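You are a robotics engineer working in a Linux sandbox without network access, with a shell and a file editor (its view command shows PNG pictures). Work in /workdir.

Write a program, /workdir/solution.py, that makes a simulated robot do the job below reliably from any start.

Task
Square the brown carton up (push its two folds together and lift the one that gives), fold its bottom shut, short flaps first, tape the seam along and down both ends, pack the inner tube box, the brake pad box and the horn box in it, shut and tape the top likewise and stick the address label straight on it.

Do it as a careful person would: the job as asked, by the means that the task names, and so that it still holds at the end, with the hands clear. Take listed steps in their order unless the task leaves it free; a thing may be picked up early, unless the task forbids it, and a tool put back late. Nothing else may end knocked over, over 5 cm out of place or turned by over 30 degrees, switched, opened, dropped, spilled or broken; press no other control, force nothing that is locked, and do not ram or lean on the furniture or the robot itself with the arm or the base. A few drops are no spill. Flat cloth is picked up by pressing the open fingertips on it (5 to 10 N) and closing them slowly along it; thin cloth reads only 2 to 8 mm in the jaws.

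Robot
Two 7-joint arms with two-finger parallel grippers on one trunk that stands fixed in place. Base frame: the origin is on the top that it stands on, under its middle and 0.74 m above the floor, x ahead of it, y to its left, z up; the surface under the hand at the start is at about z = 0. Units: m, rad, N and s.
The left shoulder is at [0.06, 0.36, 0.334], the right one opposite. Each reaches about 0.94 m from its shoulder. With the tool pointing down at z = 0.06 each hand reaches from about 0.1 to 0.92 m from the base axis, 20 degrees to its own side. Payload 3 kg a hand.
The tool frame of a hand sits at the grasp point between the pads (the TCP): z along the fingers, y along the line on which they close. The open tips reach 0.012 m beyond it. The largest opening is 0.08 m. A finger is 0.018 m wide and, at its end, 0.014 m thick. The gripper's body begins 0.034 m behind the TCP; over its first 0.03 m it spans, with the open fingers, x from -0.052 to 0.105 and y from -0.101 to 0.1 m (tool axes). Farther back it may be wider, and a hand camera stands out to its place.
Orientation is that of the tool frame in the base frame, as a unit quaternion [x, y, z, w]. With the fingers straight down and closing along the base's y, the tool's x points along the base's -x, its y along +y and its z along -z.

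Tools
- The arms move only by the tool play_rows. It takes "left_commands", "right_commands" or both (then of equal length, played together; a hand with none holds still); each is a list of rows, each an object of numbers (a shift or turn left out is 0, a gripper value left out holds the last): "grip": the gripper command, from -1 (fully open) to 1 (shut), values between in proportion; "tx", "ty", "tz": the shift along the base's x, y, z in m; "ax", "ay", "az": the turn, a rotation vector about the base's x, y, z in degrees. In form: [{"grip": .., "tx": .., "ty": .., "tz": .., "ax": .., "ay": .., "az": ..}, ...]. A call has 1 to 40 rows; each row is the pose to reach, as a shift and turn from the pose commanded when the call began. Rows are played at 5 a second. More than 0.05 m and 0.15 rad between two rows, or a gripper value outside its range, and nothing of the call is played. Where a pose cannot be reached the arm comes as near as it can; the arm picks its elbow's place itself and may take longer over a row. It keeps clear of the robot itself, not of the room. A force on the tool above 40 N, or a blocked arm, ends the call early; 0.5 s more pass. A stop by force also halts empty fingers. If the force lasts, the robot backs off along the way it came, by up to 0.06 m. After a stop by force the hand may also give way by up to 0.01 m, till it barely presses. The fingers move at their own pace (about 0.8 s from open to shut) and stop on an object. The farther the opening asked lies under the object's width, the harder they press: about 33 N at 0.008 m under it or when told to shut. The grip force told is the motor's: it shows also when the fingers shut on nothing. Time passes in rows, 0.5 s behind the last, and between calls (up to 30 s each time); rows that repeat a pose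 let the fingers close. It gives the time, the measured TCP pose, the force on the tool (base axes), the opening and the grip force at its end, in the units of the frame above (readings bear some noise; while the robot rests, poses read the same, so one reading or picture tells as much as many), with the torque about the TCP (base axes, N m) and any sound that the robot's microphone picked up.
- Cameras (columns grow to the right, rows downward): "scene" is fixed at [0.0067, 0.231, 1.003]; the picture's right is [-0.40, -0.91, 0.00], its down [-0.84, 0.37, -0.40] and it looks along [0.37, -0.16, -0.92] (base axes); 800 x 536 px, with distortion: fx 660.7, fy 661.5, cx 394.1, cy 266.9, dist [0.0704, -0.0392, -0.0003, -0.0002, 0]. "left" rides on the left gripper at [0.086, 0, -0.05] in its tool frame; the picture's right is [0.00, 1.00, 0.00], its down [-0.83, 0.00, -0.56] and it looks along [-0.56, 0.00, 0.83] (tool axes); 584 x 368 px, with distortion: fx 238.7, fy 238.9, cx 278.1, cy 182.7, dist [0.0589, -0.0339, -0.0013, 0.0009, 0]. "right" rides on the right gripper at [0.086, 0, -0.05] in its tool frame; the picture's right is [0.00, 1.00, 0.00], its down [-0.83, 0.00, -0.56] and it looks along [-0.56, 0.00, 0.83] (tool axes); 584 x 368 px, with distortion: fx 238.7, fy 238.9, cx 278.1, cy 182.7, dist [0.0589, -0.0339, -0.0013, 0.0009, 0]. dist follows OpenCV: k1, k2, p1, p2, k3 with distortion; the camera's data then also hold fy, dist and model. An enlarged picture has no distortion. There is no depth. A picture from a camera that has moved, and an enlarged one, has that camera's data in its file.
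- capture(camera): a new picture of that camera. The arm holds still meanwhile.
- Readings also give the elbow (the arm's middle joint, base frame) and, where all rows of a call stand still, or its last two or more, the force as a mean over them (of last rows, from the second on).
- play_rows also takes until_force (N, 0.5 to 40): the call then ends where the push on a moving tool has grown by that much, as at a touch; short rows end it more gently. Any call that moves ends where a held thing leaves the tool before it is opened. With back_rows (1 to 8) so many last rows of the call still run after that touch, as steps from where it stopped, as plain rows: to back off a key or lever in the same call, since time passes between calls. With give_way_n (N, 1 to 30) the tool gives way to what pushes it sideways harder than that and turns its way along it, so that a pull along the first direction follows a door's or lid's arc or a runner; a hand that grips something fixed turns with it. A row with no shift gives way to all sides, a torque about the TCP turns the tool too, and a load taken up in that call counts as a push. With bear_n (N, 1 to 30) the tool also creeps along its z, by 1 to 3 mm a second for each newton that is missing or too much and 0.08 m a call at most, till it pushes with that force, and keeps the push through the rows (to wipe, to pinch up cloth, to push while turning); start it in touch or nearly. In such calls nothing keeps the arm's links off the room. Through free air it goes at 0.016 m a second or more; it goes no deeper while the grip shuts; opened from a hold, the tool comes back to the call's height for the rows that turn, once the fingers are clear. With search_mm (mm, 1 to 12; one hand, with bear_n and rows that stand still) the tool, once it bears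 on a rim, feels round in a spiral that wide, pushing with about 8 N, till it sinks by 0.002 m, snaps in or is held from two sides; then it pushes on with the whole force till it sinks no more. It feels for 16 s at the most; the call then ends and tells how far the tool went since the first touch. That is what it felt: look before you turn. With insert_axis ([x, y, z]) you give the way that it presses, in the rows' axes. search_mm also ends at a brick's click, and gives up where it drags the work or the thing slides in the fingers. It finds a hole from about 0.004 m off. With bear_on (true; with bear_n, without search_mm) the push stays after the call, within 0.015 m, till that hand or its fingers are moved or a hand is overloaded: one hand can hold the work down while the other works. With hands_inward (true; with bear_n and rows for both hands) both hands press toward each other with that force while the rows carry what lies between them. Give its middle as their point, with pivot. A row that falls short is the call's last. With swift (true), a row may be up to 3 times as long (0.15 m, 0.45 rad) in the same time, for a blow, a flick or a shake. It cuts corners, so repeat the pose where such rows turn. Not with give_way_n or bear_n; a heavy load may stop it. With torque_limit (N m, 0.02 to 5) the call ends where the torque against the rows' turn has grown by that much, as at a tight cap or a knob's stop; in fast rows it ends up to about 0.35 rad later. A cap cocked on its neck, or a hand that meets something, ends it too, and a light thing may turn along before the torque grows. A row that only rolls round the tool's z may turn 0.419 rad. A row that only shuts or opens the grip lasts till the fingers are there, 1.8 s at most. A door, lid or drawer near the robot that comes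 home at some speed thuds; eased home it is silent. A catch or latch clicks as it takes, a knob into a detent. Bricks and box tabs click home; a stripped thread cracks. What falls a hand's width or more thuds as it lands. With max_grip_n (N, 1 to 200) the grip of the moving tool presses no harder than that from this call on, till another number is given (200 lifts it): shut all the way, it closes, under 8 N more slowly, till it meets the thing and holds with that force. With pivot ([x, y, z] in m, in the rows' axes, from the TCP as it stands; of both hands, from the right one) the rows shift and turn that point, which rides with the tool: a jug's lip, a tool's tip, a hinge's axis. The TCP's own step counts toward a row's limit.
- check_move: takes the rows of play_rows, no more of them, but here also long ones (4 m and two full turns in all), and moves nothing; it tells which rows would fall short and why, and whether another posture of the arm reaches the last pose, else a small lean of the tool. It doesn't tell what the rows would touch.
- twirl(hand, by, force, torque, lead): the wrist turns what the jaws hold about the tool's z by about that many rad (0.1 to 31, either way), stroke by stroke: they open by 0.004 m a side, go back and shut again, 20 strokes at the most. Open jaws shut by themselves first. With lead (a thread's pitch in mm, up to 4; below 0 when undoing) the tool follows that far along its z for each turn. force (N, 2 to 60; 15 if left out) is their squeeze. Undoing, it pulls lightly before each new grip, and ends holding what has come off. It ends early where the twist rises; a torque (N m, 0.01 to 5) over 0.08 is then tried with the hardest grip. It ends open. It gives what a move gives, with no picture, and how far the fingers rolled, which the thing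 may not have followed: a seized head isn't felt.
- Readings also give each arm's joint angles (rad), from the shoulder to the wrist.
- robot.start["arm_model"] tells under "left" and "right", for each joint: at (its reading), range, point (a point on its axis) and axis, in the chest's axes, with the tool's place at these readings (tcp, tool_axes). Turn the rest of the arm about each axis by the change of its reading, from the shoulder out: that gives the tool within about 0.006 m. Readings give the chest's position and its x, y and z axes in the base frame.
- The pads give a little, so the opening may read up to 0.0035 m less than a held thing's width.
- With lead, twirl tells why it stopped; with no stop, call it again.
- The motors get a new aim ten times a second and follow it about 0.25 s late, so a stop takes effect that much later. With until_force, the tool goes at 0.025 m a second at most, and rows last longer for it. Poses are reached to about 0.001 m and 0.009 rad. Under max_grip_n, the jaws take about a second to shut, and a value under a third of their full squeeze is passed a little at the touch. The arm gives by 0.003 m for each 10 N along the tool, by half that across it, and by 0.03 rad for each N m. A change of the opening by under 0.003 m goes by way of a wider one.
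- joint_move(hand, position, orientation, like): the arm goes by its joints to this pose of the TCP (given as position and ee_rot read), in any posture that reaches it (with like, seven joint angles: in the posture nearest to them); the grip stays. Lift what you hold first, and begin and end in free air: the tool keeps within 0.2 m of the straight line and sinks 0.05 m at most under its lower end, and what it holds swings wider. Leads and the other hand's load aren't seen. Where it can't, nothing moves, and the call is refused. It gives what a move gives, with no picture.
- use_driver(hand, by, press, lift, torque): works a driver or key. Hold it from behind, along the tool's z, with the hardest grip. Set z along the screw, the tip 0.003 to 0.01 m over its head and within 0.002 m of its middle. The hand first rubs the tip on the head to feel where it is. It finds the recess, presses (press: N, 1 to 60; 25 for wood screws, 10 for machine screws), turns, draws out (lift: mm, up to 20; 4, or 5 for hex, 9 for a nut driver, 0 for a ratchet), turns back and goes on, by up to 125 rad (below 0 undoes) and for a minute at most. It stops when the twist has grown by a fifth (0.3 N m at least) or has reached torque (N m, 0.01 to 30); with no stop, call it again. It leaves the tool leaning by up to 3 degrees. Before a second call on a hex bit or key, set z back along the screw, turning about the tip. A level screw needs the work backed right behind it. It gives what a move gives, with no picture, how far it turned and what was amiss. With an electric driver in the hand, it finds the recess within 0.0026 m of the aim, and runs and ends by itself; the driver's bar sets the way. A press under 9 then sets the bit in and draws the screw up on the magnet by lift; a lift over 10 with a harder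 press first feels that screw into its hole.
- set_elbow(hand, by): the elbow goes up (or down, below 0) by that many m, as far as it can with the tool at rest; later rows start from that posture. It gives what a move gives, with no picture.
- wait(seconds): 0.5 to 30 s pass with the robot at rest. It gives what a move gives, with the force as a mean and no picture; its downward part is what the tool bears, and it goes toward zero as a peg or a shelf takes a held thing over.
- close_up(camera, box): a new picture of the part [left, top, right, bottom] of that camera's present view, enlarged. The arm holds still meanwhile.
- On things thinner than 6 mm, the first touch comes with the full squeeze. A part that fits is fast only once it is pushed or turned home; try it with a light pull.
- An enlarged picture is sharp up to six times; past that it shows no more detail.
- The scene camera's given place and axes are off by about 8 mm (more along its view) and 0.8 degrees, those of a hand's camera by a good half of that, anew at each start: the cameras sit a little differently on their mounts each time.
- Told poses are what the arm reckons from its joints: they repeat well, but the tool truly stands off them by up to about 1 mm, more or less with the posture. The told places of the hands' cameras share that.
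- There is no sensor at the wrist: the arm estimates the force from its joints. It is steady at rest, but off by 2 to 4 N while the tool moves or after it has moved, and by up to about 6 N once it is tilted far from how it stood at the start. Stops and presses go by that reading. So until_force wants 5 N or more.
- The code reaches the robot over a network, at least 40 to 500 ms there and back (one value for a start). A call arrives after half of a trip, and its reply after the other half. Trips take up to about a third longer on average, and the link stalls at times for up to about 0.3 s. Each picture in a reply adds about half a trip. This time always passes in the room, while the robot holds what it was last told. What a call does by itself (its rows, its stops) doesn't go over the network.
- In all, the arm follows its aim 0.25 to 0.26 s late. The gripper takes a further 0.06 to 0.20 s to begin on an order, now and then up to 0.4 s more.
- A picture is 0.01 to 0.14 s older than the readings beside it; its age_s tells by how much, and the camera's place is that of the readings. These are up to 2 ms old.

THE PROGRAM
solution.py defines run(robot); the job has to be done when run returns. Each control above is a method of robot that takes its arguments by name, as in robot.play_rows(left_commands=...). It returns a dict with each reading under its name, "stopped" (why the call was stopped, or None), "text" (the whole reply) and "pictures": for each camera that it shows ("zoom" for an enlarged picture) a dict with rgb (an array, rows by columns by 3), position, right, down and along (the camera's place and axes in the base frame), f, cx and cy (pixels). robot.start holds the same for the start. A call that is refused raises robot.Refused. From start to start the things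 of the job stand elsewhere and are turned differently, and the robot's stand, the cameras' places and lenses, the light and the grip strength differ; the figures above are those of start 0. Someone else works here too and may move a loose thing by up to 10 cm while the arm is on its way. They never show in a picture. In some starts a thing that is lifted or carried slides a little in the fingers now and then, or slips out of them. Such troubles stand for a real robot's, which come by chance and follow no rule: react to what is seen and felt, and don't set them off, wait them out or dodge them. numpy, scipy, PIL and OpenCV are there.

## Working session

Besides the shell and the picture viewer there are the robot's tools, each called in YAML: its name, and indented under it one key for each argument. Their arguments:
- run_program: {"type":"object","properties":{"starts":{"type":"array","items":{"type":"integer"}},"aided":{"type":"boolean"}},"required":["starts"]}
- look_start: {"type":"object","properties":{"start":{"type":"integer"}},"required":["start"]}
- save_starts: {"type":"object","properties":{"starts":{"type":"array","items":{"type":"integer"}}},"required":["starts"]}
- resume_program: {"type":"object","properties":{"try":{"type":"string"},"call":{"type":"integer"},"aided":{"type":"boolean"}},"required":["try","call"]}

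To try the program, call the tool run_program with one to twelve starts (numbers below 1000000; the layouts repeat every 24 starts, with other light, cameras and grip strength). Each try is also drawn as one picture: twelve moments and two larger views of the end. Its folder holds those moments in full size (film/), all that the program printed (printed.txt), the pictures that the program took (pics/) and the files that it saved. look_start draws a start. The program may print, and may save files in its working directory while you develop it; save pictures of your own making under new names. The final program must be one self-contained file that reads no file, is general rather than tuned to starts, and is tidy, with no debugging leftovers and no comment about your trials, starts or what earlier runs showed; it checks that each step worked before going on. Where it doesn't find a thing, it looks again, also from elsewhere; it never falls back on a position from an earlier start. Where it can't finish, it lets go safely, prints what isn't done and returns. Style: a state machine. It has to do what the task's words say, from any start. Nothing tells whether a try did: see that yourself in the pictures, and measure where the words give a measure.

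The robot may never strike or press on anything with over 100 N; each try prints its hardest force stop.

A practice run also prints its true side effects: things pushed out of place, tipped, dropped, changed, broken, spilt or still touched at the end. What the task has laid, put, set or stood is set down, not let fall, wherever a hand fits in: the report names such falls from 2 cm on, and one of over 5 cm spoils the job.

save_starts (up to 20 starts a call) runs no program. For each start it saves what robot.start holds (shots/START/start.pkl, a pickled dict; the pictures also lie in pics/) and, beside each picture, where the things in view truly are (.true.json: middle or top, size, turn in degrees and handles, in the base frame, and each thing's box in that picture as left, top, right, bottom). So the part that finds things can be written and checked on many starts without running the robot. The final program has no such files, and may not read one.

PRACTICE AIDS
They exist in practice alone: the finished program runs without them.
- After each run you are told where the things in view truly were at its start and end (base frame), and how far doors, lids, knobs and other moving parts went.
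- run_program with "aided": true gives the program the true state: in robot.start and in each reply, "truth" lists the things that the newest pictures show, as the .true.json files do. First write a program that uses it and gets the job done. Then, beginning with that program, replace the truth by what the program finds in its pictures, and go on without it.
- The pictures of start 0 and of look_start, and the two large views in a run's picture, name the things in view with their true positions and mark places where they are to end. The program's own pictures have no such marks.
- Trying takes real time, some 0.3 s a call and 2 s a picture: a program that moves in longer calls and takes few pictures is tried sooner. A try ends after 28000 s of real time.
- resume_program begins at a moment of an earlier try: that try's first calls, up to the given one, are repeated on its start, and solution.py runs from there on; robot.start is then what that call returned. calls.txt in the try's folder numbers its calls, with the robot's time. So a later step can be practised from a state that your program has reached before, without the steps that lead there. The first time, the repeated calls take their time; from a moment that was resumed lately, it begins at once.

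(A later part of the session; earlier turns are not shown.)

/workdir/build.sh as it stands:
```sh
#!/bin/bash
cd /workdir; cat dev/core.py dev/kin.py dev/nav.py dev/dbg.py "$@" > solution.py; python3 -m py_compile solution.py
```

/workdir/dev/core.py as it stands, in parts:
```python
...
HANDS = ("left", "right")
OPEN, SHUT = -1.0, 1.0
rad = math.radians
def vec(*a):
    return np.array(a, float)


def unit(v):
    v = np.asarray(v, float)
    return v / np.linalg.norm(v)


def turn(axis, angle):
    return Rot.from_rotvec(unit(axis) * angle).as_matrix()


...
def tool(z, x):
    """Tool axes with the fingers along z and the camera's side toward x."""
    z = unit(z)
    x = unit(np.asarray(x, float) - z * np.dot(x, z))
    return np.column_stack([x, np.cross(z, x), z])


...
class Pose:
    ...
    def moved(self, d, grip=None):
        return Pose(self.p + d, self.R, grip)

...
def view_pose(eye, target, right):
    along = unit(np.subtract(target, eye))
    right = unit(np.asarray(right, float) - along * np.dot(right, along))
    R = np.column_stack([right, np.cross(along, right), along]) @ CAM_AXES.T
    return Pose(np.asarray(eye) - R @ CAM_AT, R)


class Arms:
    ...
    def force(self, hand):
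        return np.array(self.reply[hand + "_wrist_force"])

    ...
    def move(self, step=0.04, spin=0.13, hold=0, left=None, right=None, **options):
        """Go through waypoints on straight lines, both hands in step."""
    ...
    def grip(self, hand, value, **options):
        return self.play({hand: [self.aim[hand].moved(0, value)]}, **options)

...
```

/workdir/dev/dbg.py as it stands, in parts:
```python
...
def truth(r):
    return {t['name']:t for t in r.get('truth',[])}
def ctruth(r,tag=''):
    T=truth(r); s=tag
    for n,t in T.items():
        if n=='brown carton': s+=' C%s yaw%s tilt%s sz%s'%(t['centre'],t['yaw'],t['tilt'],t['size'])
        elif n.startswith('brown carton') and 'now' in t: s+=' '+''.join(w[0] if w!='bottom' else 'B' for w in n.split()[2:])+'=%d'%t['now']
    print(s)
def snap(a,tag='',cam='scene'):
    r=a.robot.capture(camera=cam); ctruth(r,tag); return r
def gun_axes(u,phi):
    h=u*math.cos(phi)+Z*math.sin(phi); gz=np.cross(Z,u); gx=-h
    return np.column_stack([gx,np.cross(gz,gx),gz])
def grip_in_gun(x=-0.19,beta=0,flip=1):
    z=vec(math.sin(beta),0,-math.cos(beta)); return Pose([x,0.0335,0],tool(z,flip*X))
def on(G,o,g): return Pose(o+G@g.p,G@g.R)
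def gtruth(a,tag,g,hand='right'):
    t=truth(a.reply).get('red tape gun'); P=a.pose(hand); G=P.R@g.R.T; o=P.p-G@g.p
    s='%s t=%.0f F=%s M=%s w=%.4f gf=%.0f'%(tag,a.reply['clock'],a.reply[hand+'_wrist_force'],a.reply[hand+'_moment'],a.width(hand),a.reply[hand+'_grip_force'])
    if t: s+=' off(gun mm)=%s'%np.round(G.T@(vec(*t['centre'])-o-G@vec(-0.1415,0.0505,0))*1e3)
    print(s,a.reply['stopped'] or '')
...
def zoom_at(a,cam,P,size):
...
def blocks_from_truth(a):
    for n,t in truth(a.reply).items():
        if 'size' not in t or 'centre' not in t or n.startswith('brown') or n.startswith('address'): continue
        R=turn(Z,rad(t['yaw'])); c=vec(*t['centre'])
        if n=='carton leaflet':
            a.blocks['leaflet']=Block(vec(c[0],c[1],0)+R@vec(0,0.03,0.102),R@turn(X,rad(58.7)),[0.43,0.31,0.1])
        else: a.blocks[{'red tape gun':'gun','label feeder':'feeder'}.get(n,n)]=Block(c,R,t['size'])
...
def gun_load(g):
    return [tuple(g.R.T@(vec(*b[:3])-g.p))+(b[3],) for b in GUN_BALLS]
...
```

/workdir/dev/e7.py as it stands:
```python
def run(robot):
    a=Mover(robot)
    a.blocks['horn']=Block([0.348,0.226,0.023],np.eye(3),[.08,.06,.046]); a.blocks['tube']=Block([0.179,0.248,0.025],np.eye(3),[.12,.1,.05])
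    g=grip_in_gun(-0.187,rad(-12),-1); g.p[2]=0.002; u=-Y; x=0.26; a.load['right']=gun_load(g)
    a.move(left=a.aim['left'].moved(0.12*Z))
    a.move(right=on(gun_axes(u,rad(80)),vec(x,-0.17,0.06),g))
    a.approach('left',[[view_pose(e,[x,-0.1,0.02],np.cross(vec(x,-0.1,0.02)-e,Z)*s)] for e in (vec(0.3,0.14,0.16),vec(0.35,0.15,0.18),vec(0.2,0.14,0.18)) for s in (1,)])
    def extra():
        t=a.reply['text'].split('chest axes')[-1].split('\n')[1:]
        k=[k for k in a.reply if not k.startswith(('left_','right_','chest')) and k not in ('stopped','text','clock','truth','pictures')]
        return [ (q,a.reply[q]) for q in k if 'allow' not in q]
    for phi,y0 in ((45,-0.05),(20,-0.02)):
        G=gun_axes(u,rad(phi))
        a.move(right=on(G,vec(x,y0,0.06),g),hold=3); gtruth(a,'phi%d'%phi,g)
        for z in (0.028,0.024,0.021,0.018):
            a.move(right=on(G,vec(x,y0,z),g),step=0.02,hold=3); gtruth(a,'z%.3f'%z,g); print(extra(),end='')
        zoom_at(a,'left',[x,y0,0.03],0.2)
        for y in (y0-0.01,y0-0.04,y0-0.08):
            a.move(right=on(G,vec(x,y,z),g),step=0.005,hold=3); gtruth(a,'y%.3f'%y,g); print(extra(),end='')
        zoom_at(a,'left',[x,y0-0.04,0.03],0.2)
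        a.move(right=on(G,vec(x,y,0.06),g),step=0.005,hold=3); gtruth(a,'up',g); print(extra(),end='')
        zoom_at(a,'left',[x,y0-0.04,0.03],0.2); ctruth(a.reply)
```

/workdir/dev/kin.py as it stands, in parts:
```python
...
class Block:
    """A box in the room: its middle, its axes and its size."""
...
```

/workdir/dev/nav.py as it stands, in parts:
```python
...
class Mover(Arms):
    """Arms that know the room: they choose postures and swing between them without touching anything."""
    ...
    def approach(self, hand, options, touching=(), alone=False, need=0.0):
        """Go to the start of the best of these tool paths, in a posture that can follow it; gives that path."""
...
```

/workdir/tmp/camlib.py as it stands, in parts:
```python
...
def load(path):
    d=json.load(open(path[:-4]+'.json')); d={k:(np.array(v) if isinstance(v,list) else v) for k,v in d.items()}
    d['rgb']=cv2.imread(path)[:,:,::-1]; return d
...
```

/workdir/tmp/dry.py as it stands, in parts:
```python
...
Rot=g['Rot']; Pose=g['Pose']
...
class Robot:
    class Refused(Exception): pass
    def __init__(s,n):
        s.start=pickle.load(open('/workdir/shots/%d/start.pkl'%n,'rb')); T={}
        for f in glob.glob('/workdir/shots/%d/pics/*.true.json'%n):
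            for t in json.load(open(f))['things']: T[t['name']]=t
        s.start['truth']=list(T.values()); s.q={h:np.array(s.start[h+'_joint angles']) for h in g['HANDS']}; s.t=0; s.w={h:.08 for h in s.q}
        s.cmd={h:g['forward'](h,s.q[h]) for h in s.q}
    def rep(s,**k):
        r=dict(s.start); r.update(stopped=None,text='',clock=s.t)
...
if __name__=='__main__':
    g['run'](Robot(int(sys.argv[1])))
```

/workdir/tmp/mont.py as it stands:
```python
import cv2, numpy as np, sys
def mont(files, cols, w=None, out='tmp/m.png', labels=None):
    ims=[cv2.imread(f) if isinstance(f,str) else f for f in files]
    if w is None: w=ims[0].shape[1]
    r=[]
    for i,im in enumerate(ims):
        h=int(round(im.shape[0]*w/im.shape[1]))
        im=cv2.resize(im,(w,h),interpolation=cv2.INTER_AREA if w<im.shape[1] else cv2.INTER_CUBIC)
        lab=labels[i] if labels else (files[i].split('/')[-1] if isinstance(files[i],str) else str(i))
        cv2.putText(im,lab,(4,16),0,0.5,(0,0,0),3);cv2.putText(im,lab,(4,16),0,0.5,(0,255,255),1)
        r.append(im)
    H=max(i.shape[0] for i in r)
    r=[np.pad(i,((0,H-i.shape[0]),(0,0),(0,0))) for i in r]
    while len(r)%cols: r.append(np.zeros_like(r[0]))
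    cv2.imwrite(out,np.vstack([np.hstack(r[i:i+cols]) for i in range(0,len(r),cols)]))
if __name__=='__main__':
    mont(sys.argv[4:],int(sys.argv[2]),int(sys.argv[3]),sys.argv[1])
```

resume_program:
  try: "runs/017_start22"
  call: 24
  aided: true

```text
start 22: the program crashed; ended at 41 s after 2 calls; force stops 0; side effects: pc gun is still touched; picture: runs/020_start22/film.png
truly, at the start (base frame, m): brown carton middle [0.22, 0.058, 0.002], turned -85.0 degrees; inner tube box middle [0.179, 0.248, 0.025], turned 149.0 degrees; brown carton inside top [0.175, 0.053, 0.084], turned -85.0 degrees; brake pad box middle [0.304, 0.375, 0.015], turned 116.0 degrees; horn box middle [0.348, 0.226, 0.023], turned 169.0 degrees; address label middle [0.499, 0.255, 0.075], turned -103.0 degrees; red tape gun middle [0.334, -0.393, 0.029], turned -23.0 degrees; carton leaflet middle [0.641, -0.062, 0.133], turned -90.0 degrees; label feeder middle [0.524, 0.249, 0.038], turned -103.0 degrees; brown carton back top flap middle [0.325, -0.093, 0.011], turned to 0.0 degrees (shut 90.0, open 0.0)
truly, at the end (base frame, m): brown carton middle [0.219, 0.057, 0.002], turned -85.0 degrees; inner tube box middle [0.179, 0.248, 0.025], turned 149.0 degrees; brown carton inside top [0.175, 0.053, 0.084], turned -85.0 degrees; brake pad box middle [0.304, 0.375, 0.015], turned 116.0 degrees; horn box middle [0.348, 0.226, 0.023], turned 169.0 degrees; address label middle [0.499, 0.255, 0.075], turned -103.0 degrees; red tape gun middle [0.26, -0.145, 0.206], turned 91.0 degrees; brown carton left top flap middle [0.303, 0.101, 0.008], turned to 0.3 degrees (shut 90.0, open 0.0); brown carton left wall middle [0.216, 0.092, 0.008], turned to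 2.0 degrees (shut 90.0, open 0.0); brown carton front top flap middle [0.31, 0.066, 0.002], turned to 0.1 degrees (shut 90.0, open 0.0); brown carton left bottom flap middle [0.129, 0.084, 0.008], turned to 0.0 degrees (shut 90.0, open 0.0); brown carton front bottom flap middle [0.128, 0.049, 0.002], turned to -0.0 degrees (shut 90.0, open 0.0); brown carton back wall middle [0.234, -0.102, 0.011], turned to 178.0 degrees (shut 90.0, open 0.0); brown carton back top flap middle [0.325, -0.093, 0.011], turned to 0.0 degrees (shut 90.0, open 0.0); brown carton back bottom flap middle [0.144, -0.11, 0.011], turned to 0.0 degrees (shut 90.0, open 0.0); label feeder middle [0.524, 0.249, 0.038], turned -103.0 degrees
truly, parts that move: brown carton back top flap turns from 90 (shut) to 0 (open) degrees: 0 at the start, 0 to 0 on the way, 0 at the end; brown carton left top flap turns from 90 (shut) to 0 (open) degrees: 0.3 at the start, 0.3 to 0.3 on the way, 0.3 at the end; brown carton left wall turns from 90 (shut) to 0 (open) degrees: 2 at the start, 2 to 2 on the way, 2 at the end; brown carton front top flap turns from 90 (shut) to 0 (open) degrees: 0.1 at the start, 0.1 to 0.1 on the way, 0.1 at the end; brown carton left bottom flap turns from 90 (shut) to 0 (open) degrees: 0 at the start, 0 to 0 on the way, 0 at the end; brown carton front bottom flap turns from 90 (shut) to 0 (open) degrees: -0 at the start, -0 to -0 on the way, -0 at the end; brown carton back wall turns from 90 (shut) to 0 (open) degrees: 178 at the start, 178 to 178 on the way, 178 at the end; brown carton back bottom flap turns from 90 (shut) to 0 (open) degrees: 0 at the start, 0 to 0 on the way, 0 at the end
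approach left [-0.26  0.7   0.42  2.64  1.5   1.37 -0.13] horn -25@0/1 tube -10@0/1 table -8@0/1
Traceback (most recent call last):
  File "solution.py", line 496, in run
    a.approach('left',[[view_pose(e,[x,-0.1,0.02],np.cross(vec(x,-0.1,0.02)-e,Z)*s)] for e in (vec(0.3,0.14,0.16),vec(0.35,0.15,0.18),vec(0.2,0.14,0.18)) for s in (1,)])
    ~~~~~~~~~~^^^^^^^^^^^^^^^^^^^^^^^^^^^^^^^^^^^^^^^^^^^^^^^^^^^^^^^^^^^^^^^^^^^^^^^^^^^^^^^^^^^^^^^^^^^^^^^^^^^^^^^^^^^^^^^^^^^^^^^^^^^^^^^^^^^^^^^^^^^^^^^^^^^^^^^^^^^
  File "solution.py", line 431, in approach
    raise Trouble("out of the %s arm's reach" % hand)
<run_path>.Trouble: out of the left arm's reach
```

```bash
cd /workdir; cat >> dev/dbg.py <<'E'
import pickle as _pk, traceback as _tb
class Logged:
    def __init__(s,robot): s._r=robot; s.start=robot.start; s.Refused=robot.Refused; s.log=[('start',{},{k:v for k,v in robot.start.items() if k!='pictures'})]
    def __getattr__(s,n):
        def call(**k):
            r=getattr(s._r,n)(**k); s.log.append((n,k,{q:v for q,v in r.items() if q!='pictures'})); return r
        return call
def run(robot):
    L=Logged(robot)
    try: main(L)
    except Exception as e:
        f=_tb.extract_tb(e.__traceback__); print('CRASH',repr(e),[(x.name,x.lineno) for x in f[1:]])
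    finally:
        if not hasattr(robot,'dry_') or robot.dry_ is not True: _pk.dump(L.log,open('log.pkl','wb'))
def views(target,eyes,rolls=(0,-40,40,-80,80,180)):
    out=[]
    for e in eyes:
        d=unit(np.subtract(target,e)); r=np.cross(d,Z) if abs(d[2])<0.99 else -Y
        out+=[[view_pose(e,target,turn(d,rad(k))@r)] for k in rolls]
    return out
E
python3 - <<'E'
s=open('/workdir/tmp/dry.py').read()
s=s.replace("""    def __init__(s,n):
""","""    dry_=True
    def __init__(s,n,log=None,call=None):
""").replace("s.start['truth']=list(T.values()); ","s.start['truth']=list(T.values())\n        if log: s.start.update(pickle.load(open(log+'/log.pkl','rb'))[call][2])\n        ").replace("g['run'](Robot(int(sys.argv[1])))","g['run'](Robot(int(sys.argv[1]),*([sys.argv[2],int(sys.argv[3])] if len(sys.argv)>2 else [])))")
open('/workdir/tmp/dry.py','w').write(s)
import pickle,os
os.makedirs('/workdir/tmp/l17',exist_ok=True)
from scipy.spatial.transform import Rotation as R
pickle.dump([(0,0,{'left_position':[0.2703,0.1449,0.0235],'left_ee_rot':[0,0.993,-0.001,-0.122],'left_joint angles':[0.302,0.255,0.429,2.862,0.251,0.236,0.478],'right_position':[0.2613,-0.1691,0.214],'right_ee_rot':[0.071,-0.627,-0.056,0.773],'right_joint angles':[-0.337,0.656,0.717,2.241,0.323,2.025,0.337]})],open('/workdir/tmp/l17/log.pkl','wb'))
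s=open('/workdir/dev/e7.py').read()
s=s.replace("def run(","def main(")
i=s.index("    a.approach('left'"); j=s.index("    def extra")
s=s[:i]+"    a.approach('left',views([x,-0.1,0.02],[(0.3,0.14,0.2),(0.35,0.15,0.22),(0.2,0.14,0.22),(0.25,0.2,0.22)]))\n"+s[j:]
open('/workdir/dev/e7.py','w').write(s)
E
./build.sh dev/e7.py;  python3 tmp/dry.py 22 tmp/l17 0 2>&1 | grep -a 'approach\|CRASH\|SHORT'
```

```text
approach left [-0.21  0.4   0.61  2.28  0.69  1.34 -0.49] horn 64@0/1 self 78@0/1 other arm 86@0/1
```

resume_program:
  try: "runs/017_start22"
  call: 24
  aided: true

```text
start 22: the program ran to its end; ended at 82 s after 27 calls; force stops 0; side effects: pc gun is still touched; picture: runs/021_start22/film.png
truly, at the start (base frame, m): brown carton middle [0.22, 0.058, 0.002], turned -85.0 degrees; inner tube box middle [0.179, 0.248, 0.025], turned 149.0 degrees; brown carton inside top [0.175, 0.053, 0.084], turned -85.0 degrees; brake pad box middle [0.304, 0.375, 0.015], turned 116.0 degrees; horn box middle [0.348, 0.226, 0.023], turned 169.0 degrees; address label middle [0.499, 0.255, 0.075], turned -103.0 degrees; red tape gun middle [0.334, -0.393, 0.029], turned -23.0 degrees; carton leaflet middle [0.641, -0.062, 0.133], turned -90.0 degrees; label feeder middle [0.524, 0.249, 0.038], turned -103.0 degrees; brown carton back top flap middle [0.325, -0.093, 0.011], turned to 0.0 degrees (shut 90.0, open 0.0)
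truly, at the end (base frame, m): brown carton middle [0.219, 0.057, 0.002], turned -84.0 degrees; inner tube box middle [0.179, 0.248, 0.025], turned 149.0 degrees; brown carton inside top [0.175, 0.053, 0.084], turned -84.0 degrees; brake pad box middle [0.304, 0.375, 0.015], turned 116.0 degrees; horn box middle [0.348, 0.226, 0.023], turned 169.0 degrees; address label middle [0.499, 0.255, 0.075], turned -103.0 degrees; red tape gun middle [0.26, -0.216, 0.153], turned 90.0 degrees; brown carton left top flap middle [0.303, 0.101, 0.008], turned to 0.3 degrees (shut 90.0, open 0.0); brown carton front top flap middle [0.31, 0.066, 0.002], turned to 0.1 degrees (shut 90.0, open 0.0); brown carton right wall middle [0.238, -0.137, 0.005], turned to 2.0 degrees (shut 90.0, open 0.0); brown carton left wall middle [0.216, 0.092, 0.008], turned to 2.0 degrees (shut 90.0, open 0.0); brown carton back wall middle [0.235, -0.102, 0.011], turned to 178.0 degrees (shut 90.0, open 0.0); brown carton right bottom flap middle [0.151, -0.145, 0.005], turned to -0.0 degrees (shut 90.0, open 0.0); brown carton back top flap middle [0.325, -0.093, 0.011], turned to 0.4 degrees (shut 90.0, open 0.0); brown carton back bottom flap middle [0.144, -0.111, 0.011], turned to 0.0 degrees (shut 90.0, open 0.0); label feeder middle [0.524, 0.249, 0.038], turned -103.0 degrees
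truly, parts that move: brown carton back top flap turns from 90 (shut) to 0 (open) degrees: 0 at the start, 0 to 0.4 on the way, 0.4 at the end; brown carton left top flap turns from 90 (shut) to 0 (open) degrees: 0.3 at the start, 0.3 to 0.3 on the way, 0.3 at the end; brown carton left wall turns from 90 (shut) to 0 (open) degrees: 2 at the start, 2 to 2 on the way, 2 at the end; brown carton front top flap turns from 90 (shut) to 0 (open) degrees: 0.1 at the start, 0.1 to 0.1 on the way, 0.1 at the end; brown carton left bottom flap turns from 90 (shut) to 0 (open) degrees: 0 at the start, 0 to 0 on the way, 0 at the end; brown carton front bottom flap turns from 90 (shut) to 0 (open) degrees: -0 at the start, -0 to -0 on the way, -0 at the end; brown carton back wall turns from 90 (shut) to 0 (open) degrees: 178 at the start, 178 to 178 on the way, 178 at the end; brown carton back bottom flap turns from 90 (shut) to 0 (open) degrees: 0 at the start, 0 to 0 on the way, 0 at the end
approach left [-0.04  0.37  0.45  2.28  0.74  1.38 -0.53] horn 64@0/1 self 77@0/1 other arm 86@0/1
phi45 t=46 F=[-1.2, 0.3, 0.7] M=[-0.35, -0.64, 0.25] w=0.0220 gf=36 off(gun mm)=[0. 0. 1.] 
z0.028 t=48 F=[-1.2, -0.9, 1.8] M=[-0.34, -0.71, 0.03] w=0.0220 gf=36 off(gun mm)=[ 1.  0. -0.] 
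[]z0.024 t=49 F=[-1.7, -1.3, 8.5] M=[0.39, -0.8, -0.05] w=0.0220 gf=36 off(gun mm)=[-0.  1. -0.] 
[]z0.021 t=50 F=[-1.9, -1.2, 13.0] M=[0.82, -0.73, 0.09] w=0.0220 gf=36 off(gun mm)=[0. 0. 0.] 
[]z0.018 t=52 F=[-2.4, -1.5, 15.0] M=[0.9, -0.74, 0.11] w=0.0220 gf=36 off(gun mm)=[-1.  1.  0.] 
[]y-0.060 t=54 F=[-1.6, 1.9, 8.9] M=[0.88, -0.42, -0.1] w=0.0220 gf=36 off(gun mm)=[-0.  1. -0.] 
[]y-0.090 t=56 F=[-2.9, 2.9, 7.6] M=[0.88, -0.33, 0.27] w=0.0220 gf=36 off(gun mm)=[-1.  2.  0.] 
[]y-0.130 t=59 F=[-1.9, 1.1, 6.4] M=[0.52, -0.29, 0.11] w=0.0220 gf=36 off(gun mm)=[-1.  1. -0.] 
[]up t=62 F=[-0.5, 1.1, -2.9] M=[-0.4, -0.31, 0.16] w=0.0220 gf=36 off(gun mm)=[0. 0. 0.] 
[] C[0.219, 0.057, 0.002] yaw-85.0 tilt0 sz[0.23, 0.101, 0.004] ltf=0 ftf=0 lw=2 btf=0 bw=178 bBf=0 lBf=0 fBf=0
phi20 t=65 F=[-2.8, -0.9, -0.6] M=[-0.41, -0.41, -0.05] w=0.0220 gf=36 off(gun mm)=[1. 0. 0.] 
z0.028 t=66 F=[-1.7, -1.2, -0.4] M=[-0.43, -0.34, -0.02] w=0.0220 gf=36 off(gun mm)=[ 0. -0. -0.] 
[]z0.024 t=68 F=[-2.2, -1.0, 3.9] M=[0.16, -0.46, 0.09] w=0.0220 gf=36 off(gun mm)=[ 0.  0. -0.] 
[]z0.021 t=69 F=[-1.8, -2.0, 9.5] M=[0.62, -0.51, 0.06] w=0.0220 gf=36 off(gun mm)=[ 0.  1. -0.] 
[]z0.018 t=71 F=[-1.0, -2.2, 10.8] M=[0.75, -0.54, 0.1] w=0.0220 gf=36 off(gun mm)=[ 0.  0. -0.] 
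[]y-0.030 t=73 F=[-0.7, 4.3, 7.3] M=[0.89, -0.46, 0.4] w=0.0220 gf=36 off(gun mm)=[0. 2. 0.] 
[]y-0.060 t=75 F=[-1.0, 2.3, 6.2] M=[0.99, -0.28, 0.23] w=0.0220 gf=36 off(gun mm)=[0. 1. 0.] 
[]y-0.100 t=78 F=[0.0, -0.1, 4.7] M=[0.61, -0.38, -0.12] w=0.0220 gf=36 off(gun mm)=[-0.  2.  0.] 
[]up t=81 F=[-0.4, -0.1, -2.4] M=[-0.5, -0.15, -0.18] w=0.0220 gf=36 off(gun mm)=[ 0.  1. -0.] 
[] C[0.219, 0.057, 0.002] yaw-84.0 tilt0 sz[0.23, 0.101, 0.004] ltf=0 ftf=0 lw=2 bw=178 btf=0 bBf=0 lBf=0 fBf=0
```

```bash
cd /workdir; python3 tmp/mont.py tmp/m.png 3 560 $(ls runs/021_start22/pics/*zoom.png | tail -6)
```

```text
(no output)
```

View /workdir/tmp/m.png

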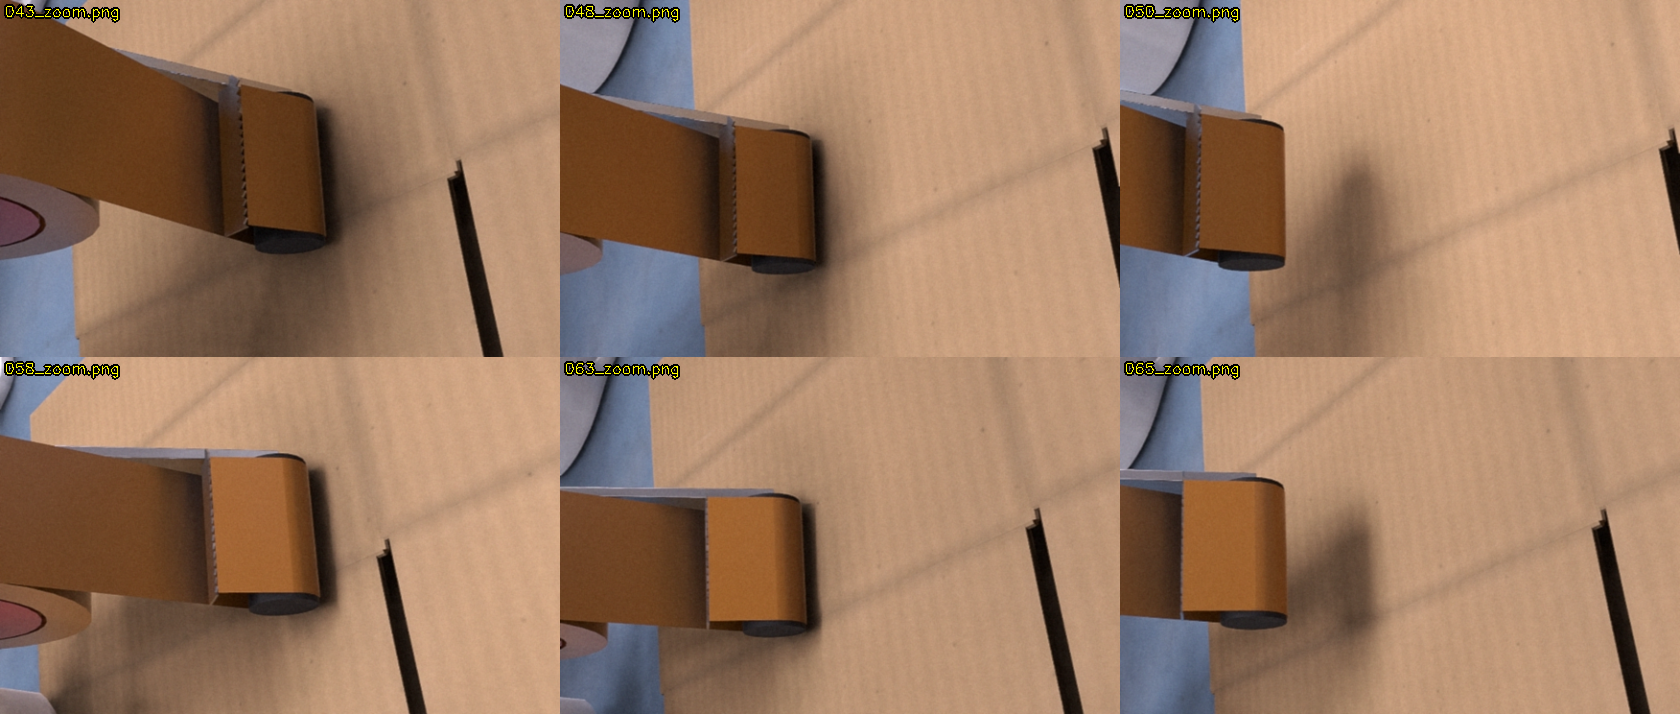

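```bash
cd /workdir; cat > dev/e7.py <<'E'
def main(robot):
    a=Mover(robot)
    a.blocks['horn']=Block([0.348,0.226,0.023],np.eye(3),[.08,.06,.046]); a.blocks['tube']=Block([0.179,0.248,0.025],np.eye(3),[.12,.1,.05])
    a.blocks['leaflet']=Block(vec(0.641+0.03,-0.06,0.102),turn(Z,rad(-90))@turn(X,rad(58.7)),[0.43,0.31,0.1])
    g=grip_in_gun(-0.187,rad(-12),-1); g.p[2]=0.002; u=-Y; x=0.24; a.load['right']=gun_load(g)
    a.move(left=a.aim['left'].moved(0.12*Z))
    a.move(right=on(gun_axes(u,rad(80)),vec(x,-0.17,0.06),g))
    a.approach('left',views([x,-0.05,0.02],[(0.3,0.24,0.24),(0.35,0.25,0.24),(0.25,0.25,0.22)],(0,-30,30)))
    def trial(u,phi,p0,zs,L):
        G=gun_axes(u,rad(phi)); p0=vec(*p0,0)
        a.approach('right',[[on(G,p0+0.07*Z,g),on(G,p0+0.02*Z,g),on(G,p0+0.02*Z+L*u,g)]],need=-0.02); gtruth(a,'phi%d'%phi,g)
        for z in zs:
            a.move(right=on(G,p0+z*Z,g),step=0.02,hold=5); gtruth(a,'z%.3f'%z,g)
        zoom_at(a,'left',p0+0.03*Z,0.2)
        for s in (0.01,L):
            a.move(right=on(G,p0+z*Z+s*u,g),step=0.005,hold=3); gtruth(a,'s%.3f'%s,g)
        a.move(right=on(G,p0+0.06*Z+s*u,g),step=0.005,hold=3); gtruth(a,'up',g)
        zoom_at(a,'left',p0+0.03*Z+s/2*u,0.2); ctruth(a.reply)
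    trial(-Y,88,(x,-0.08),(0.028,0.022,0.016),0.06)
    trial(-Y,122,(x,-0.1),(0.028,0.023,0.02),0.06)
    trial(turn(Z,rad(5))@-X,75,(0.235,0.094),(0.025,0.02,0.017),0.05)
E
./build.sh dev/e7.py;  python3 tmp/dry.py 22 tmp/l17 0 2>&1 | grep -a 'approach\|CRASH\|SHORT'
```

```text
approach left [-0.46  0.28  0.41  2.66  0.99  1.49 -0.17] horn 55@0/1 tube 61@0/1 joints 75@0/1
approach right [-0.2   0.65  0.82  2.17  0.59  1.96  0.63] self 77@0/5 other arm 89@2/5 table 90@4/5
approach right [0.01 0.78 0.73 2.05 0.71 1.79 1.23] other arm 34@0/5 table 50@4/5 leaflet 71@4/5
approach right [ 0.16  0.07  0.75  2.8   2.35  1.53 -0.09] other arm 17@1/5 pole 43@4/5 joints 44@4/5
```

resume_program:
  try: "runs/017_start22"
  call: 24
  aided: true

```text
start 22: the program ran to its end; ended at 93 s after 30 calls; force stops 0; side effects: pc gun is still touched; picture: runs/022_start22/film.png
truly, at the start (base frame, m): brown carton middle [0.22, 0.058, 0.002], turned -85.0 degrees; inner tube box middle [0.179, 0.248, 0.025], turned 149.0 degrees; brown carton inside top [0.175, 0.053, 0.084], turned -85.0 degrees; brake pad box middle [0.304, 0.375, 0.015], turned 116.0 degrees; horn box middle [0.348, 0.226, 0.023], turned 169.0 degrees; address label middle [0.499, 0.255, 0.075], turned -103.0 degrees; red tape gun middle [0.334, -0.393, 0.029], turned -23.0 degrees; carton leaflet middle [0.641, -0.062, 0.133], turned -90.0 degrees; label feeder middle [0.524, 0.249, 0.038], turned -103.0 degrees; brown carton back top flap middle [0.325, -0.093, 0.011], turned to 0.0 degrees (shut 90.0, open 0.0)
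truly, at the end (base frame, m): brown carton middle [0.219, 0.057, 0.002], turned -85.0 degrees; inner tube box middle [0.179, 0.248, 0.025], turned 149.0 degrees; brake pad box middle [0.304, 0.375, 0.015], turned 116.0 degrees; horn box middle [0.348, 0.226, 0.023], turned 169.0 degrees; address label middle [0.499, 0.255, 0.075], turned -103.0 degrees; red tape gun middle [0.198, 0.09, 0.209], turned 5.0 degrees; brown carton left top flap middle [0.303, 0.101, 0.008], turned to 0.2 degrees (shut 90.0, open 0.0); brown carton front top flap middle [0.31, 0.066, 0.002], turned to 0.1 degrees (shut 90.0, open 0.0); brown carton left wall middle [0.216, 0.092, 0.008], turned to 2.0 degrees (shut 90.0, open 0.0); brown carton left bottom flap middle [0.129, 0.084, 0.008], turned to 0.0 degrees (shut 90.0, open 0.0); brown carton front bottom flap middle [0.128, 0.049, 0.002], turned to 0.1 degrees (shut 90.0, open 0.0); label feeder middle [0.524, 0.249, 0.038], turned -103.0 degrees; brown carton back bottom flap middle [0.144, -0.11, 0.011], turned to 0.0 degrees (shut 90.0, open 0.0); brown carton back wall middle [0.234, -0.102, 0.011], turned to 178.0 degrees (shut 90.0, open 0.0); brown carton back top flap middle [0.325, -0.093, 0.011], turned to 0.0 degrees (shut 90.0, open 0.0); carton leaflet middle [0.641, -0.062, 0.133], turned -90.0 degrees
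truly, parts that move: brown carton back top flap turns from 90 (shut) to 0 (open) degrees: 0 at the start, 0 to 0 on the way, 0 at the end; brown carton left top flap turns from 90 (shut) to 0 (open) degrees: 0.3 at the start, 0.2 to 0.3 on the way, 0.2 at the end; brown carton left wall turns from 90 (shut) to 0 (open) degrees: 2 at the start, 2 to 2 on the way, 2 at the end; brown carton front top flap turns from 90 (shut) to 0 (open) degrees: 0.1 at the start, 0.1 to 0.1 on the way, 0.1 at the end; brown carton left bottom flap turns from 90 (shut) to 0 (open) degrees: 0 at the start, 0 to 0 on the way, 0 at the end; brown carton front bottom flap turns from 90 (shut) to 0 (open) degrees: -0 at the start, -0 to 0.1 on the way, 0.1 at the end; brown carton back wall turns from 90 (shut) to 0 (open) degrees: 178 at the start, 178 to 178 on the way, 178 at the end; brown carton back bottom flap turns from 90 (shut) to 0 (open) degrees: 0 at the start, 0 to 0 on the way, 0 at the end
 -0.49, -0.14] w=0.0220 gf=36 off(gun mm)=[ 1.  0. -0.] 
z0.028 t=47 F=[-2.0, 0.7, 0.4] M=[-0.22, -0.58, 0.22] w=0.0220 gf=36 off(gun mm)=[-0.  0. -0.] 
z0.022 t=49 F=[-1.3, 0.8, 9.6] M=[-0.4, -0.62, 0.04] w=0.0220 gf=36 off(gun mm)=[ 0.  1. -1.] 
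z0.016 t=51 F=[-0.3, 2.1, 29.9] M=[-0.71, -0.65, -0.01] w=0.0220 gf=36 off(gun mm)=[1. 0. 0.] 
s0.010 t=53 F=[-2.2, 2.9, 27.8] M=[-0.82, -0.05, 0.05] w=0.0220 gf=36 off(gun mm)=[-0.  0. -0.] 
s0.060 t=56 F=[-1.3, 3.3, 22.0] M=[-0.56, -0.39, 0.21] w=0.0220 gf=36 off(gun mm)=[1. 0. 0.] 
up t=59 F=[-2.0, -1.2, -2.1] M=[-0.33, -0.28, -0.2] w=0.0220 gf=36 off(gun mm)=[ 0.  1. -0.] 
 C[0.219, 0.057, 0.002] yaw-85.0 tilt0 sz[0.23, 0.101, 0.004] ltf=0 ftf=0 lw=2 bw=178 btf=0 lBf=0 bBf=0 fBf=0
approach right [0.09 0.73 0.64 2.05 0.75 1.83 1.19] other arm 35@0/5 table 50@4/5 leaflet 71@4/5
phi122 t=61 F=[-0.5, -1.0, -1.8] M=[-0.06, -0.49, -0.02] w=0.0220 gf=36 off(gun mm)=[-0.  1.  0.] 
z0.028 t=64 F=[-2.9, -1.5, -1.1] M=[-0.1, -0.35, -0.08] w=0.0220 gf=36 off(gun mm)=[ 0.  1. -0.] 
z0.023 t=66 F=[-2.6, 0.0, 0.6] M=[-0.23, -0.29, 0.2] w=0.0220 gf=36 off(gun mm)=[-0.  1. -0.] 
z0.020 t=67 F=[-2.4, -0.1, 4.5] M=[-0.7, -0.22, 0.09] w=0.0220 gf=36 off(gun mm)=[ 0.  0. -0.] 
s0.010 t=69 F=[-1.4, 1.0, 4.7] M=[-0.71, -0.17, 0.1] w=0.0220 gf=36 off(gun mm)=[-0.  0.  0.] 
s0.060 t=73 F=[-1.1, 0.7, 1.1] M=[-0.6, -0.28, 0.11] w=0.0220 gf=36 off(gun mm)=[-0.  1.  0.] 
up t=76 F=[-0.5, -1.2, -3.2] M=[-0.09, -0.17, -0.14] w=0.0220 gf=36 off(gun mm)=[0. 1. 0.] 
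 C[0.219, 0.057, 0.002] yaw-85.0 tilt0 sz[0.23, 0.101, 0.004] ltf=0 ftf=0 lw=2 bw=178 btf=0 bBf=0 fBf=0 lBf=0
approach right [ 0.16  0.07  0.75  2.8   2.35  1.53 -0.09] other arm 17@1/5 pole 43@4/5 joints 44@4/5
phi75 t=79 F=[-2.2, -3.0, -1.6] M=[-0.3, 0.08, -0.3] w=0.0220 gf=36 off(gun mm)=[-0.  0. -0.] 
z0.025 t=81 F=[-1.8, -1.8, -2.5] M=[-0.18, 0.19, -0.32] w=0.0220 gf=36 off(gun mm)=[-0.  0. -1.] 
z0.020 t=83 F=[-2.4, -2.5, 6.6] M=[-0.24, 0.09, -0.28] w=0.0220 gf=36 off(gun mm)=[ 0.  0. -1.] 
z0.017 t=85 F=[-3.5, -2.7, 16.9] M=[-0.47, 0.11, -0.32] w=0.0220 gf=36 off(gun mm)=[-0. -0.  0.] 
s0.010 t=87 F=[0.4, -2.4, 13.9] M=[-0.18, -0.6, -0.08] w=0.0220 gf=36 off(gun mm)=[-0.  1.  0.] 
s0.050 t=90 F=[2.5, -1.2, 15.6] M=[-0.26, -0.69, -0.03] w=0.0220 gf=36 off(gun mm)=[ 0.  0. -1.] 
up t=93 F=[-0.1, -2.1, -5.0] M=[0.09, 0.21, -0.11] w=0.0220 gf=36 off(gun mm)=[0. 0. 1.] 
 C[0.219, 0.057, 0.002] yaw-85.0 tilt0 sz[0.23, 0.101, 0.004] ltf=0 ftf=0 lw=2 lBf=0 fBf=0 bBf=0 bw=178 btf=0
```

```bash
cd /workdir; python3 tmp/mont.py tmp/m.png 3 500 $(ls runs/022_start22/pics/*zoom.png | tail -6)
```

```text
(no output)
```

View /workdir/tmp/m.png

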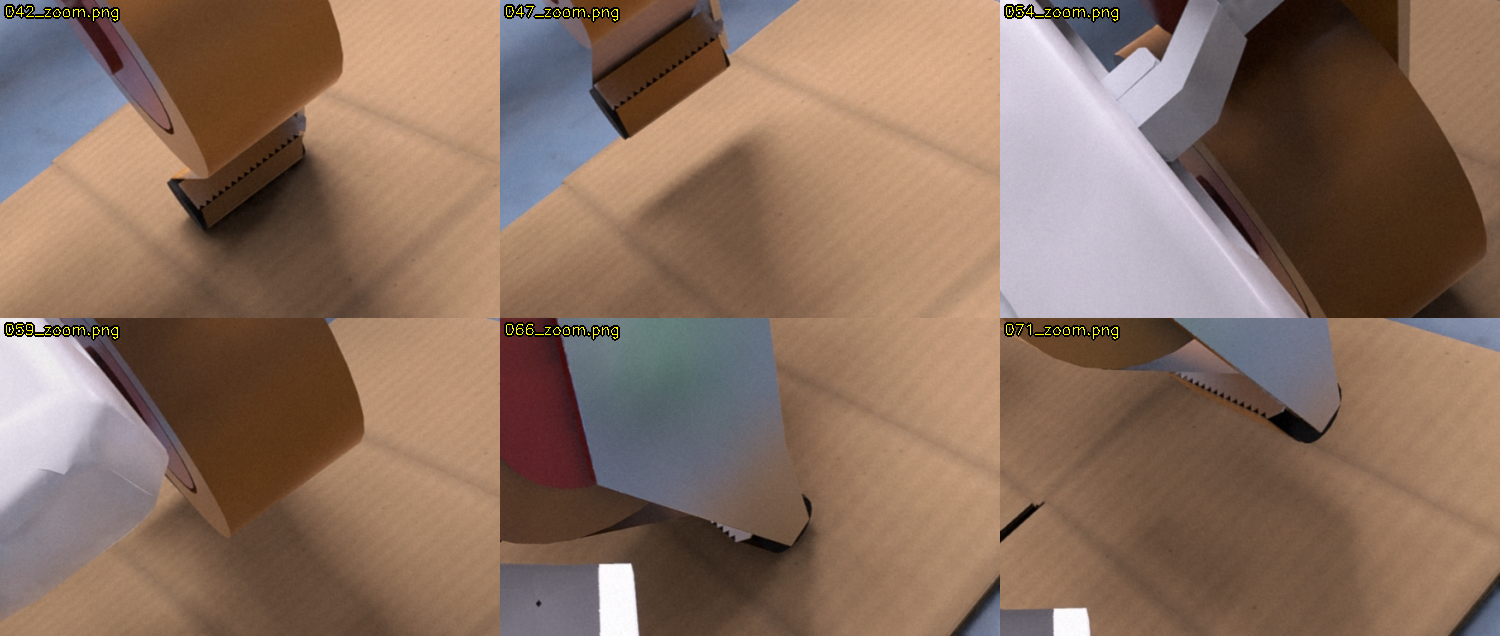

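```bash
cd /workdir
cat >> dev/dbg.py <<'E'
def true_carton(a,cams=('scene',)):
    """box-frame fit: returns (front-wall centre, axes[e1,e2,n], alpha, dict)"""
    T={}
    for c in cams: T.update(truth(a.robot.capture(camera=c)))
    return fit_carton(T)
def fit_carton(T):
    T={n[13:]:t for n,t in T.items() if n.startswith('brown carton')}
    al=[T[n]['now'] if n!='back wall' else 180-T[n]['now'] for n in ('left wall','right wall','back wall') if n in T]
    al=rad(al[0]) if al else rad(90); d=vec(math.cos(al),0,math.sin(al)); o=vec(-d[2],0,d[0])
    W={'front':vec(0,0,0),'left':vec(-.115,0,.002)+.08*d+.002*o,'right':vec(.115,0,.002)+.08*d-.002*o,'back':vec(0,0,.004)+.16*d}
    A,B=[],[]
    for w,p in W.items():
        n='' if w=='front' else w+' wall'
        if n in T: A.append(p); B.append(T[n]['centre'])
        for e,s in (('top',1),('bottom',-1)):
            n='%s %s flap'%(w,e)
            if n in T: A.append(p+Y*s*(.051 if w in ('front','back') else .047)); B.append(T[n]['pivot'])
    A,B=np.array(A),np.array(B)
    if len(A)<3 or np.linalg.matrix_rank(A-A.mean(0),1e-3)<2:
        t=T['']; return vec(*t['centre']),turn(Z,rad(t['yaw'])),al,T
    R=Rot.align_vectors(B-B.mean(0),A-A.mean(0))[0].as_matrix()
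    return B.mean(0)-R@A.mean(0),R,al,T
def cstate(a,tag,hands=HANDS):
    T=truth(a.reply); s='%s t=%.0f'%(tag,a.reply['clock'])
    for h in hands: s+=' F%s=%s'%(h[0],np.round(a.force(h)).astype(int))
    try:
        p,R,al,T=fit_carton(T); s+=' p=%s e1=%s e2=%s al=%.0f '%(p,np.round(R[:,0],2),np.round(R[:,1],2),math.degrees(al))
        s+=' '.join('%s%s=%.0f'%(n[0],n.split()[1][0].upper(),t['now']) for n,t in sorted(T.items()) if 'flap' in n and abs(t['now'])>1.5)
    except Exception as e: s+=' ?'
    print(s.replace('  ',' '),(a.reply['stopped'] or '')[:60])
E
cat > dev/e8.py <<'E'
def tip(edge,out,tilt,x):
    """Shut fingers whose inner bottom edge lies at edge, leaning by tilt toward out."""
    R=tool(-Z*math.cos(tilt)-out*math.sin(tilt),x)
    return Pose(edge-R@vec(-0.009*np.sign(out@x),0,0.012),R,SHUT)
def main(robot):
    a=Mover(robot); blocks_from_truth(a)
    t=truth(a.reply)['brown carton']; c=vec(*t['centre'][:2],0); e1=turn(Z,rad(t['yaw']))@X
    shift=0.12
    def poses(deg,d,zl,tl,dz=0):
        al=rad(deg); s=shift*(1-math.cos(min(al,rad(90))))
        L=c+(s-0.115)*e1; K=L+0.23*e1
        off=-0.004*math.sin(al)*(deg>45)+max(0,zl-0.006)/math.tan(al)
        return tip(L+(d+off)*e1+zl*Z,-e1,rad(tl),-e1),tip(K+(0.16*math.cos(al)-d)*e1+(0.003+dz+0.16*math.sin(al))*Z,e1,rad(8),-e1)
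    l0,r0=poses(2,-0.01,0.0035,8)
    plan=[(2,.007,.0035,8),(6,.007,.0035,8),(12,.007,.0035,8),(20,.005,.0035,8),(30,.003,.0035,8),(40,.002,.0035,8),(50,.002,.004,12),(60,.002,.008,20),(70,.002,.016,28),(80,.002,.026,36),(90,.002,.036,42),(96,.002,.044,46)]
    W=[poses(*p) for p in plan]
    over=[poses(d,0,.04,40,dz)[1] for d,dz in ((100,-.001),(110,0),(120,.001),(130,.002),(140,.003))]
    a.grip('left',SHUT); a.grip('right',SHUT)
    a.approach('right',[[r0.moved(0.1*Z),r0]+[w[1] for w in W]+over])
    a.approach('left',[[l0.moved(0.1*Z),l0]+[w[0] for w in W]],need=-0.02)
    a.move(left=[l0.moved(0.02*Z),l0],right=[r0.moved(0.02*Z),r0],step=0.02,hold=2); snap(a)
    for p,(l,r) in zip(plan,W):
        a.move(left=l,right=r,step=0.003 if p[0]<5 else 0.006,hold=2); cstate(a,'al%d'%p[0])
    snap(a)
    a.move(right=over[0],left=a.aim['left'].moved(-0.01*e1+0.003*Z),step=0.004,hold=2); cstate(a,'100')
    a.move(left=a.aim['left'].moved(-0.15*e1+0.15*Z),step=0.03); cstate(a,'left off')
    for r in over[1:]:
        a.move(right=r,step=0.006,hold=2); cstate(a,'over')
    snap(a)
    for d in (130,120,110,100,90,80):
        a.move(right=poses(d,-0.003,.04,40,0.008)[1],step=0.006,hold=2); cstate(a,'back%d'%d)
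    a.move(right=a.aim['right'].moved(0.05*e1+0.05*Z),hold=10); cstate(a,'end'); snap(a)
E
./build.sh dev/e8.py; for s in 0 3 1; do python3 tmp/dry.py $s 2>&1 | grep -a 'approach\|CRASH\|SHORT'; done
```

```text
approach right [-0.85 -0.83  1.45  2.89  1.36  0.98  0.79] pole 29@0/21 joints 29@10/21 self 70@0/21
approach left [-1.51  0.68  1.7   3.03 -1.32  0.56  0.07] inner tube box -7@3/19 joints 2@0/19 feeder 11@3/19
approach right [-0.57 -0.76  1.32  3.01  1.36  0.86  1.03] joints 5@0/21 self 34@0/21 pole 61@4/21
approach left [-1.59  0.59  1.73  3.02 -1.17  0.48 -0.25] inner tube box -19@12/19 joints 4@0/19 feeder 27@8/19
SHORT left hand  row 7 [-1.63  0.42  1.35  2.78 -2.43 -0.58  0.69]
approach right [ 0.18 -0.17  0.24  2.96  0.52  0.36  1.35] gun -9@3/21 joints 16@0/21 self 60@20/21
CRASH Trouble("out of the right arm's reach") [('main', 558), ('approach', 431)]
```

```bash
cd /workdir; python3 tmp/mont.py tmp/m.png 3 600 shots/{10,23,17,4,21,1}/pics/000_scene.png
```

```text
(no output)
```

View /workdir/tmp/m.png

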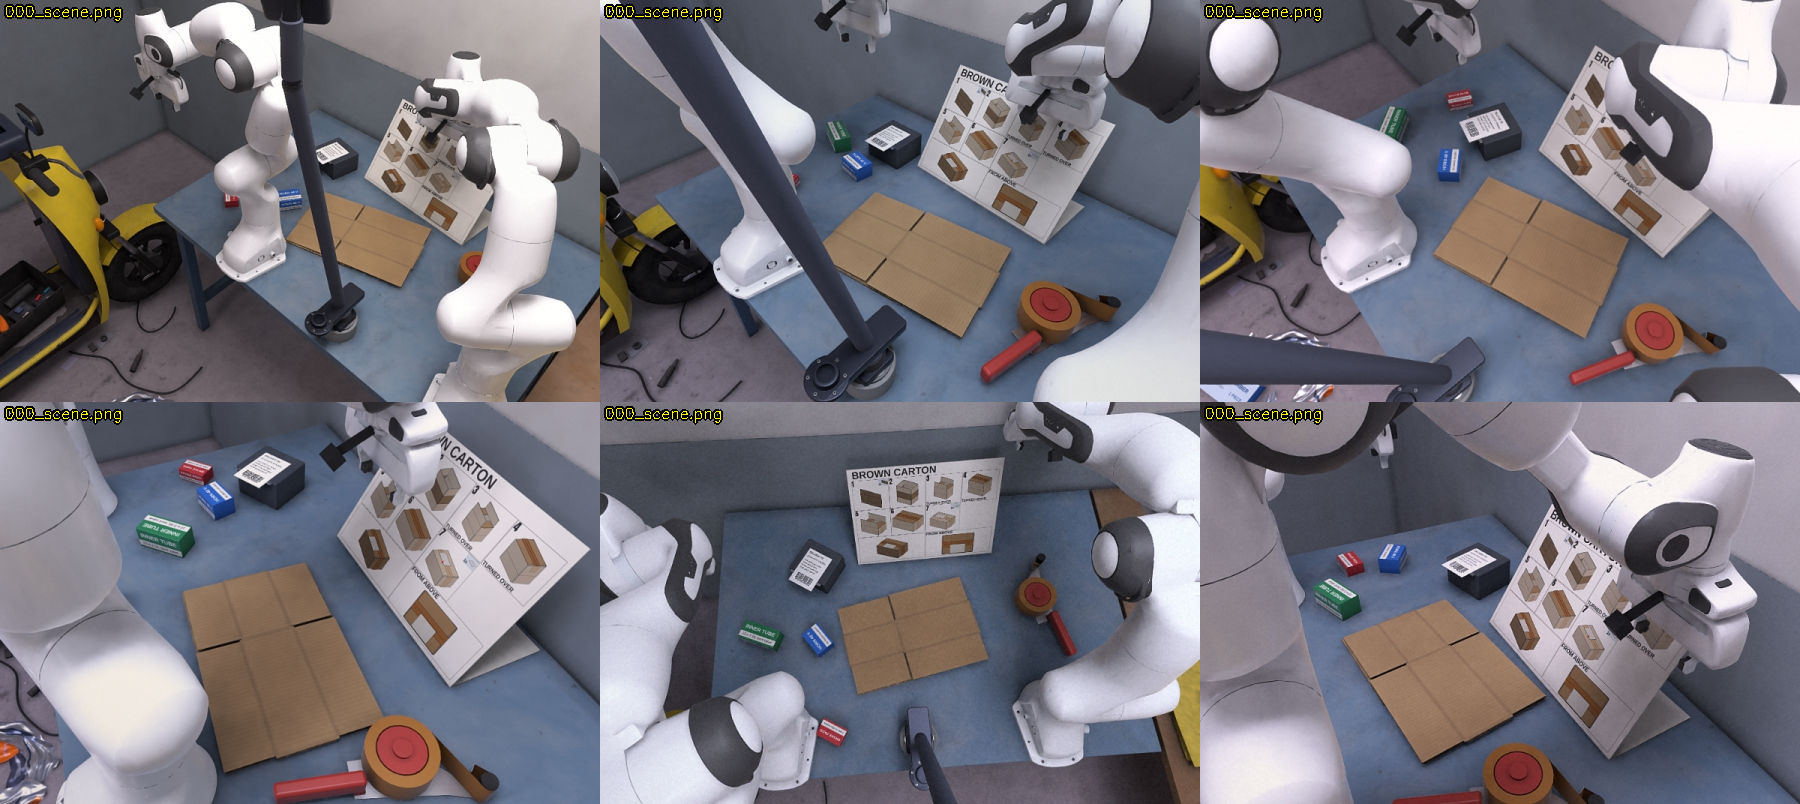

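```bash
cd /workdir; sed -i 's/shift=0.12/shift=0.14; c=c-0.02*np.cross(Z,e1)/' dev/e8.py; ./build.sh dev/e8.py; for s in 12 16; do python3 tmp/dry.py $s 2>&1 | grep -a 'approach\|CRASH\|SHORT'; done
```

```text
approach right [-0.74 -0.75  1.34  2.99  1.36  0.86  0.99] joints 8@11/21 self 39@0/21 pole 52@0/21
approach left [ 0.81 -0.06 -0.19  2.87  0.41  0.28 -1.41] inner tube box 9@3/19 feeder 10@3/19 self 26@18/19
approach right [-0.71 -0.85  1.37  3.    1.42  0.95  1.03] joints 6@0/21 self 35@0/21 pole 38@0/21
approach left [ 0.78 -0.07 -0.18  2.88  0.41  0.28 -1.45] feeder -16@3/19 inner tube box -5@3/19 self 26@18/19
```

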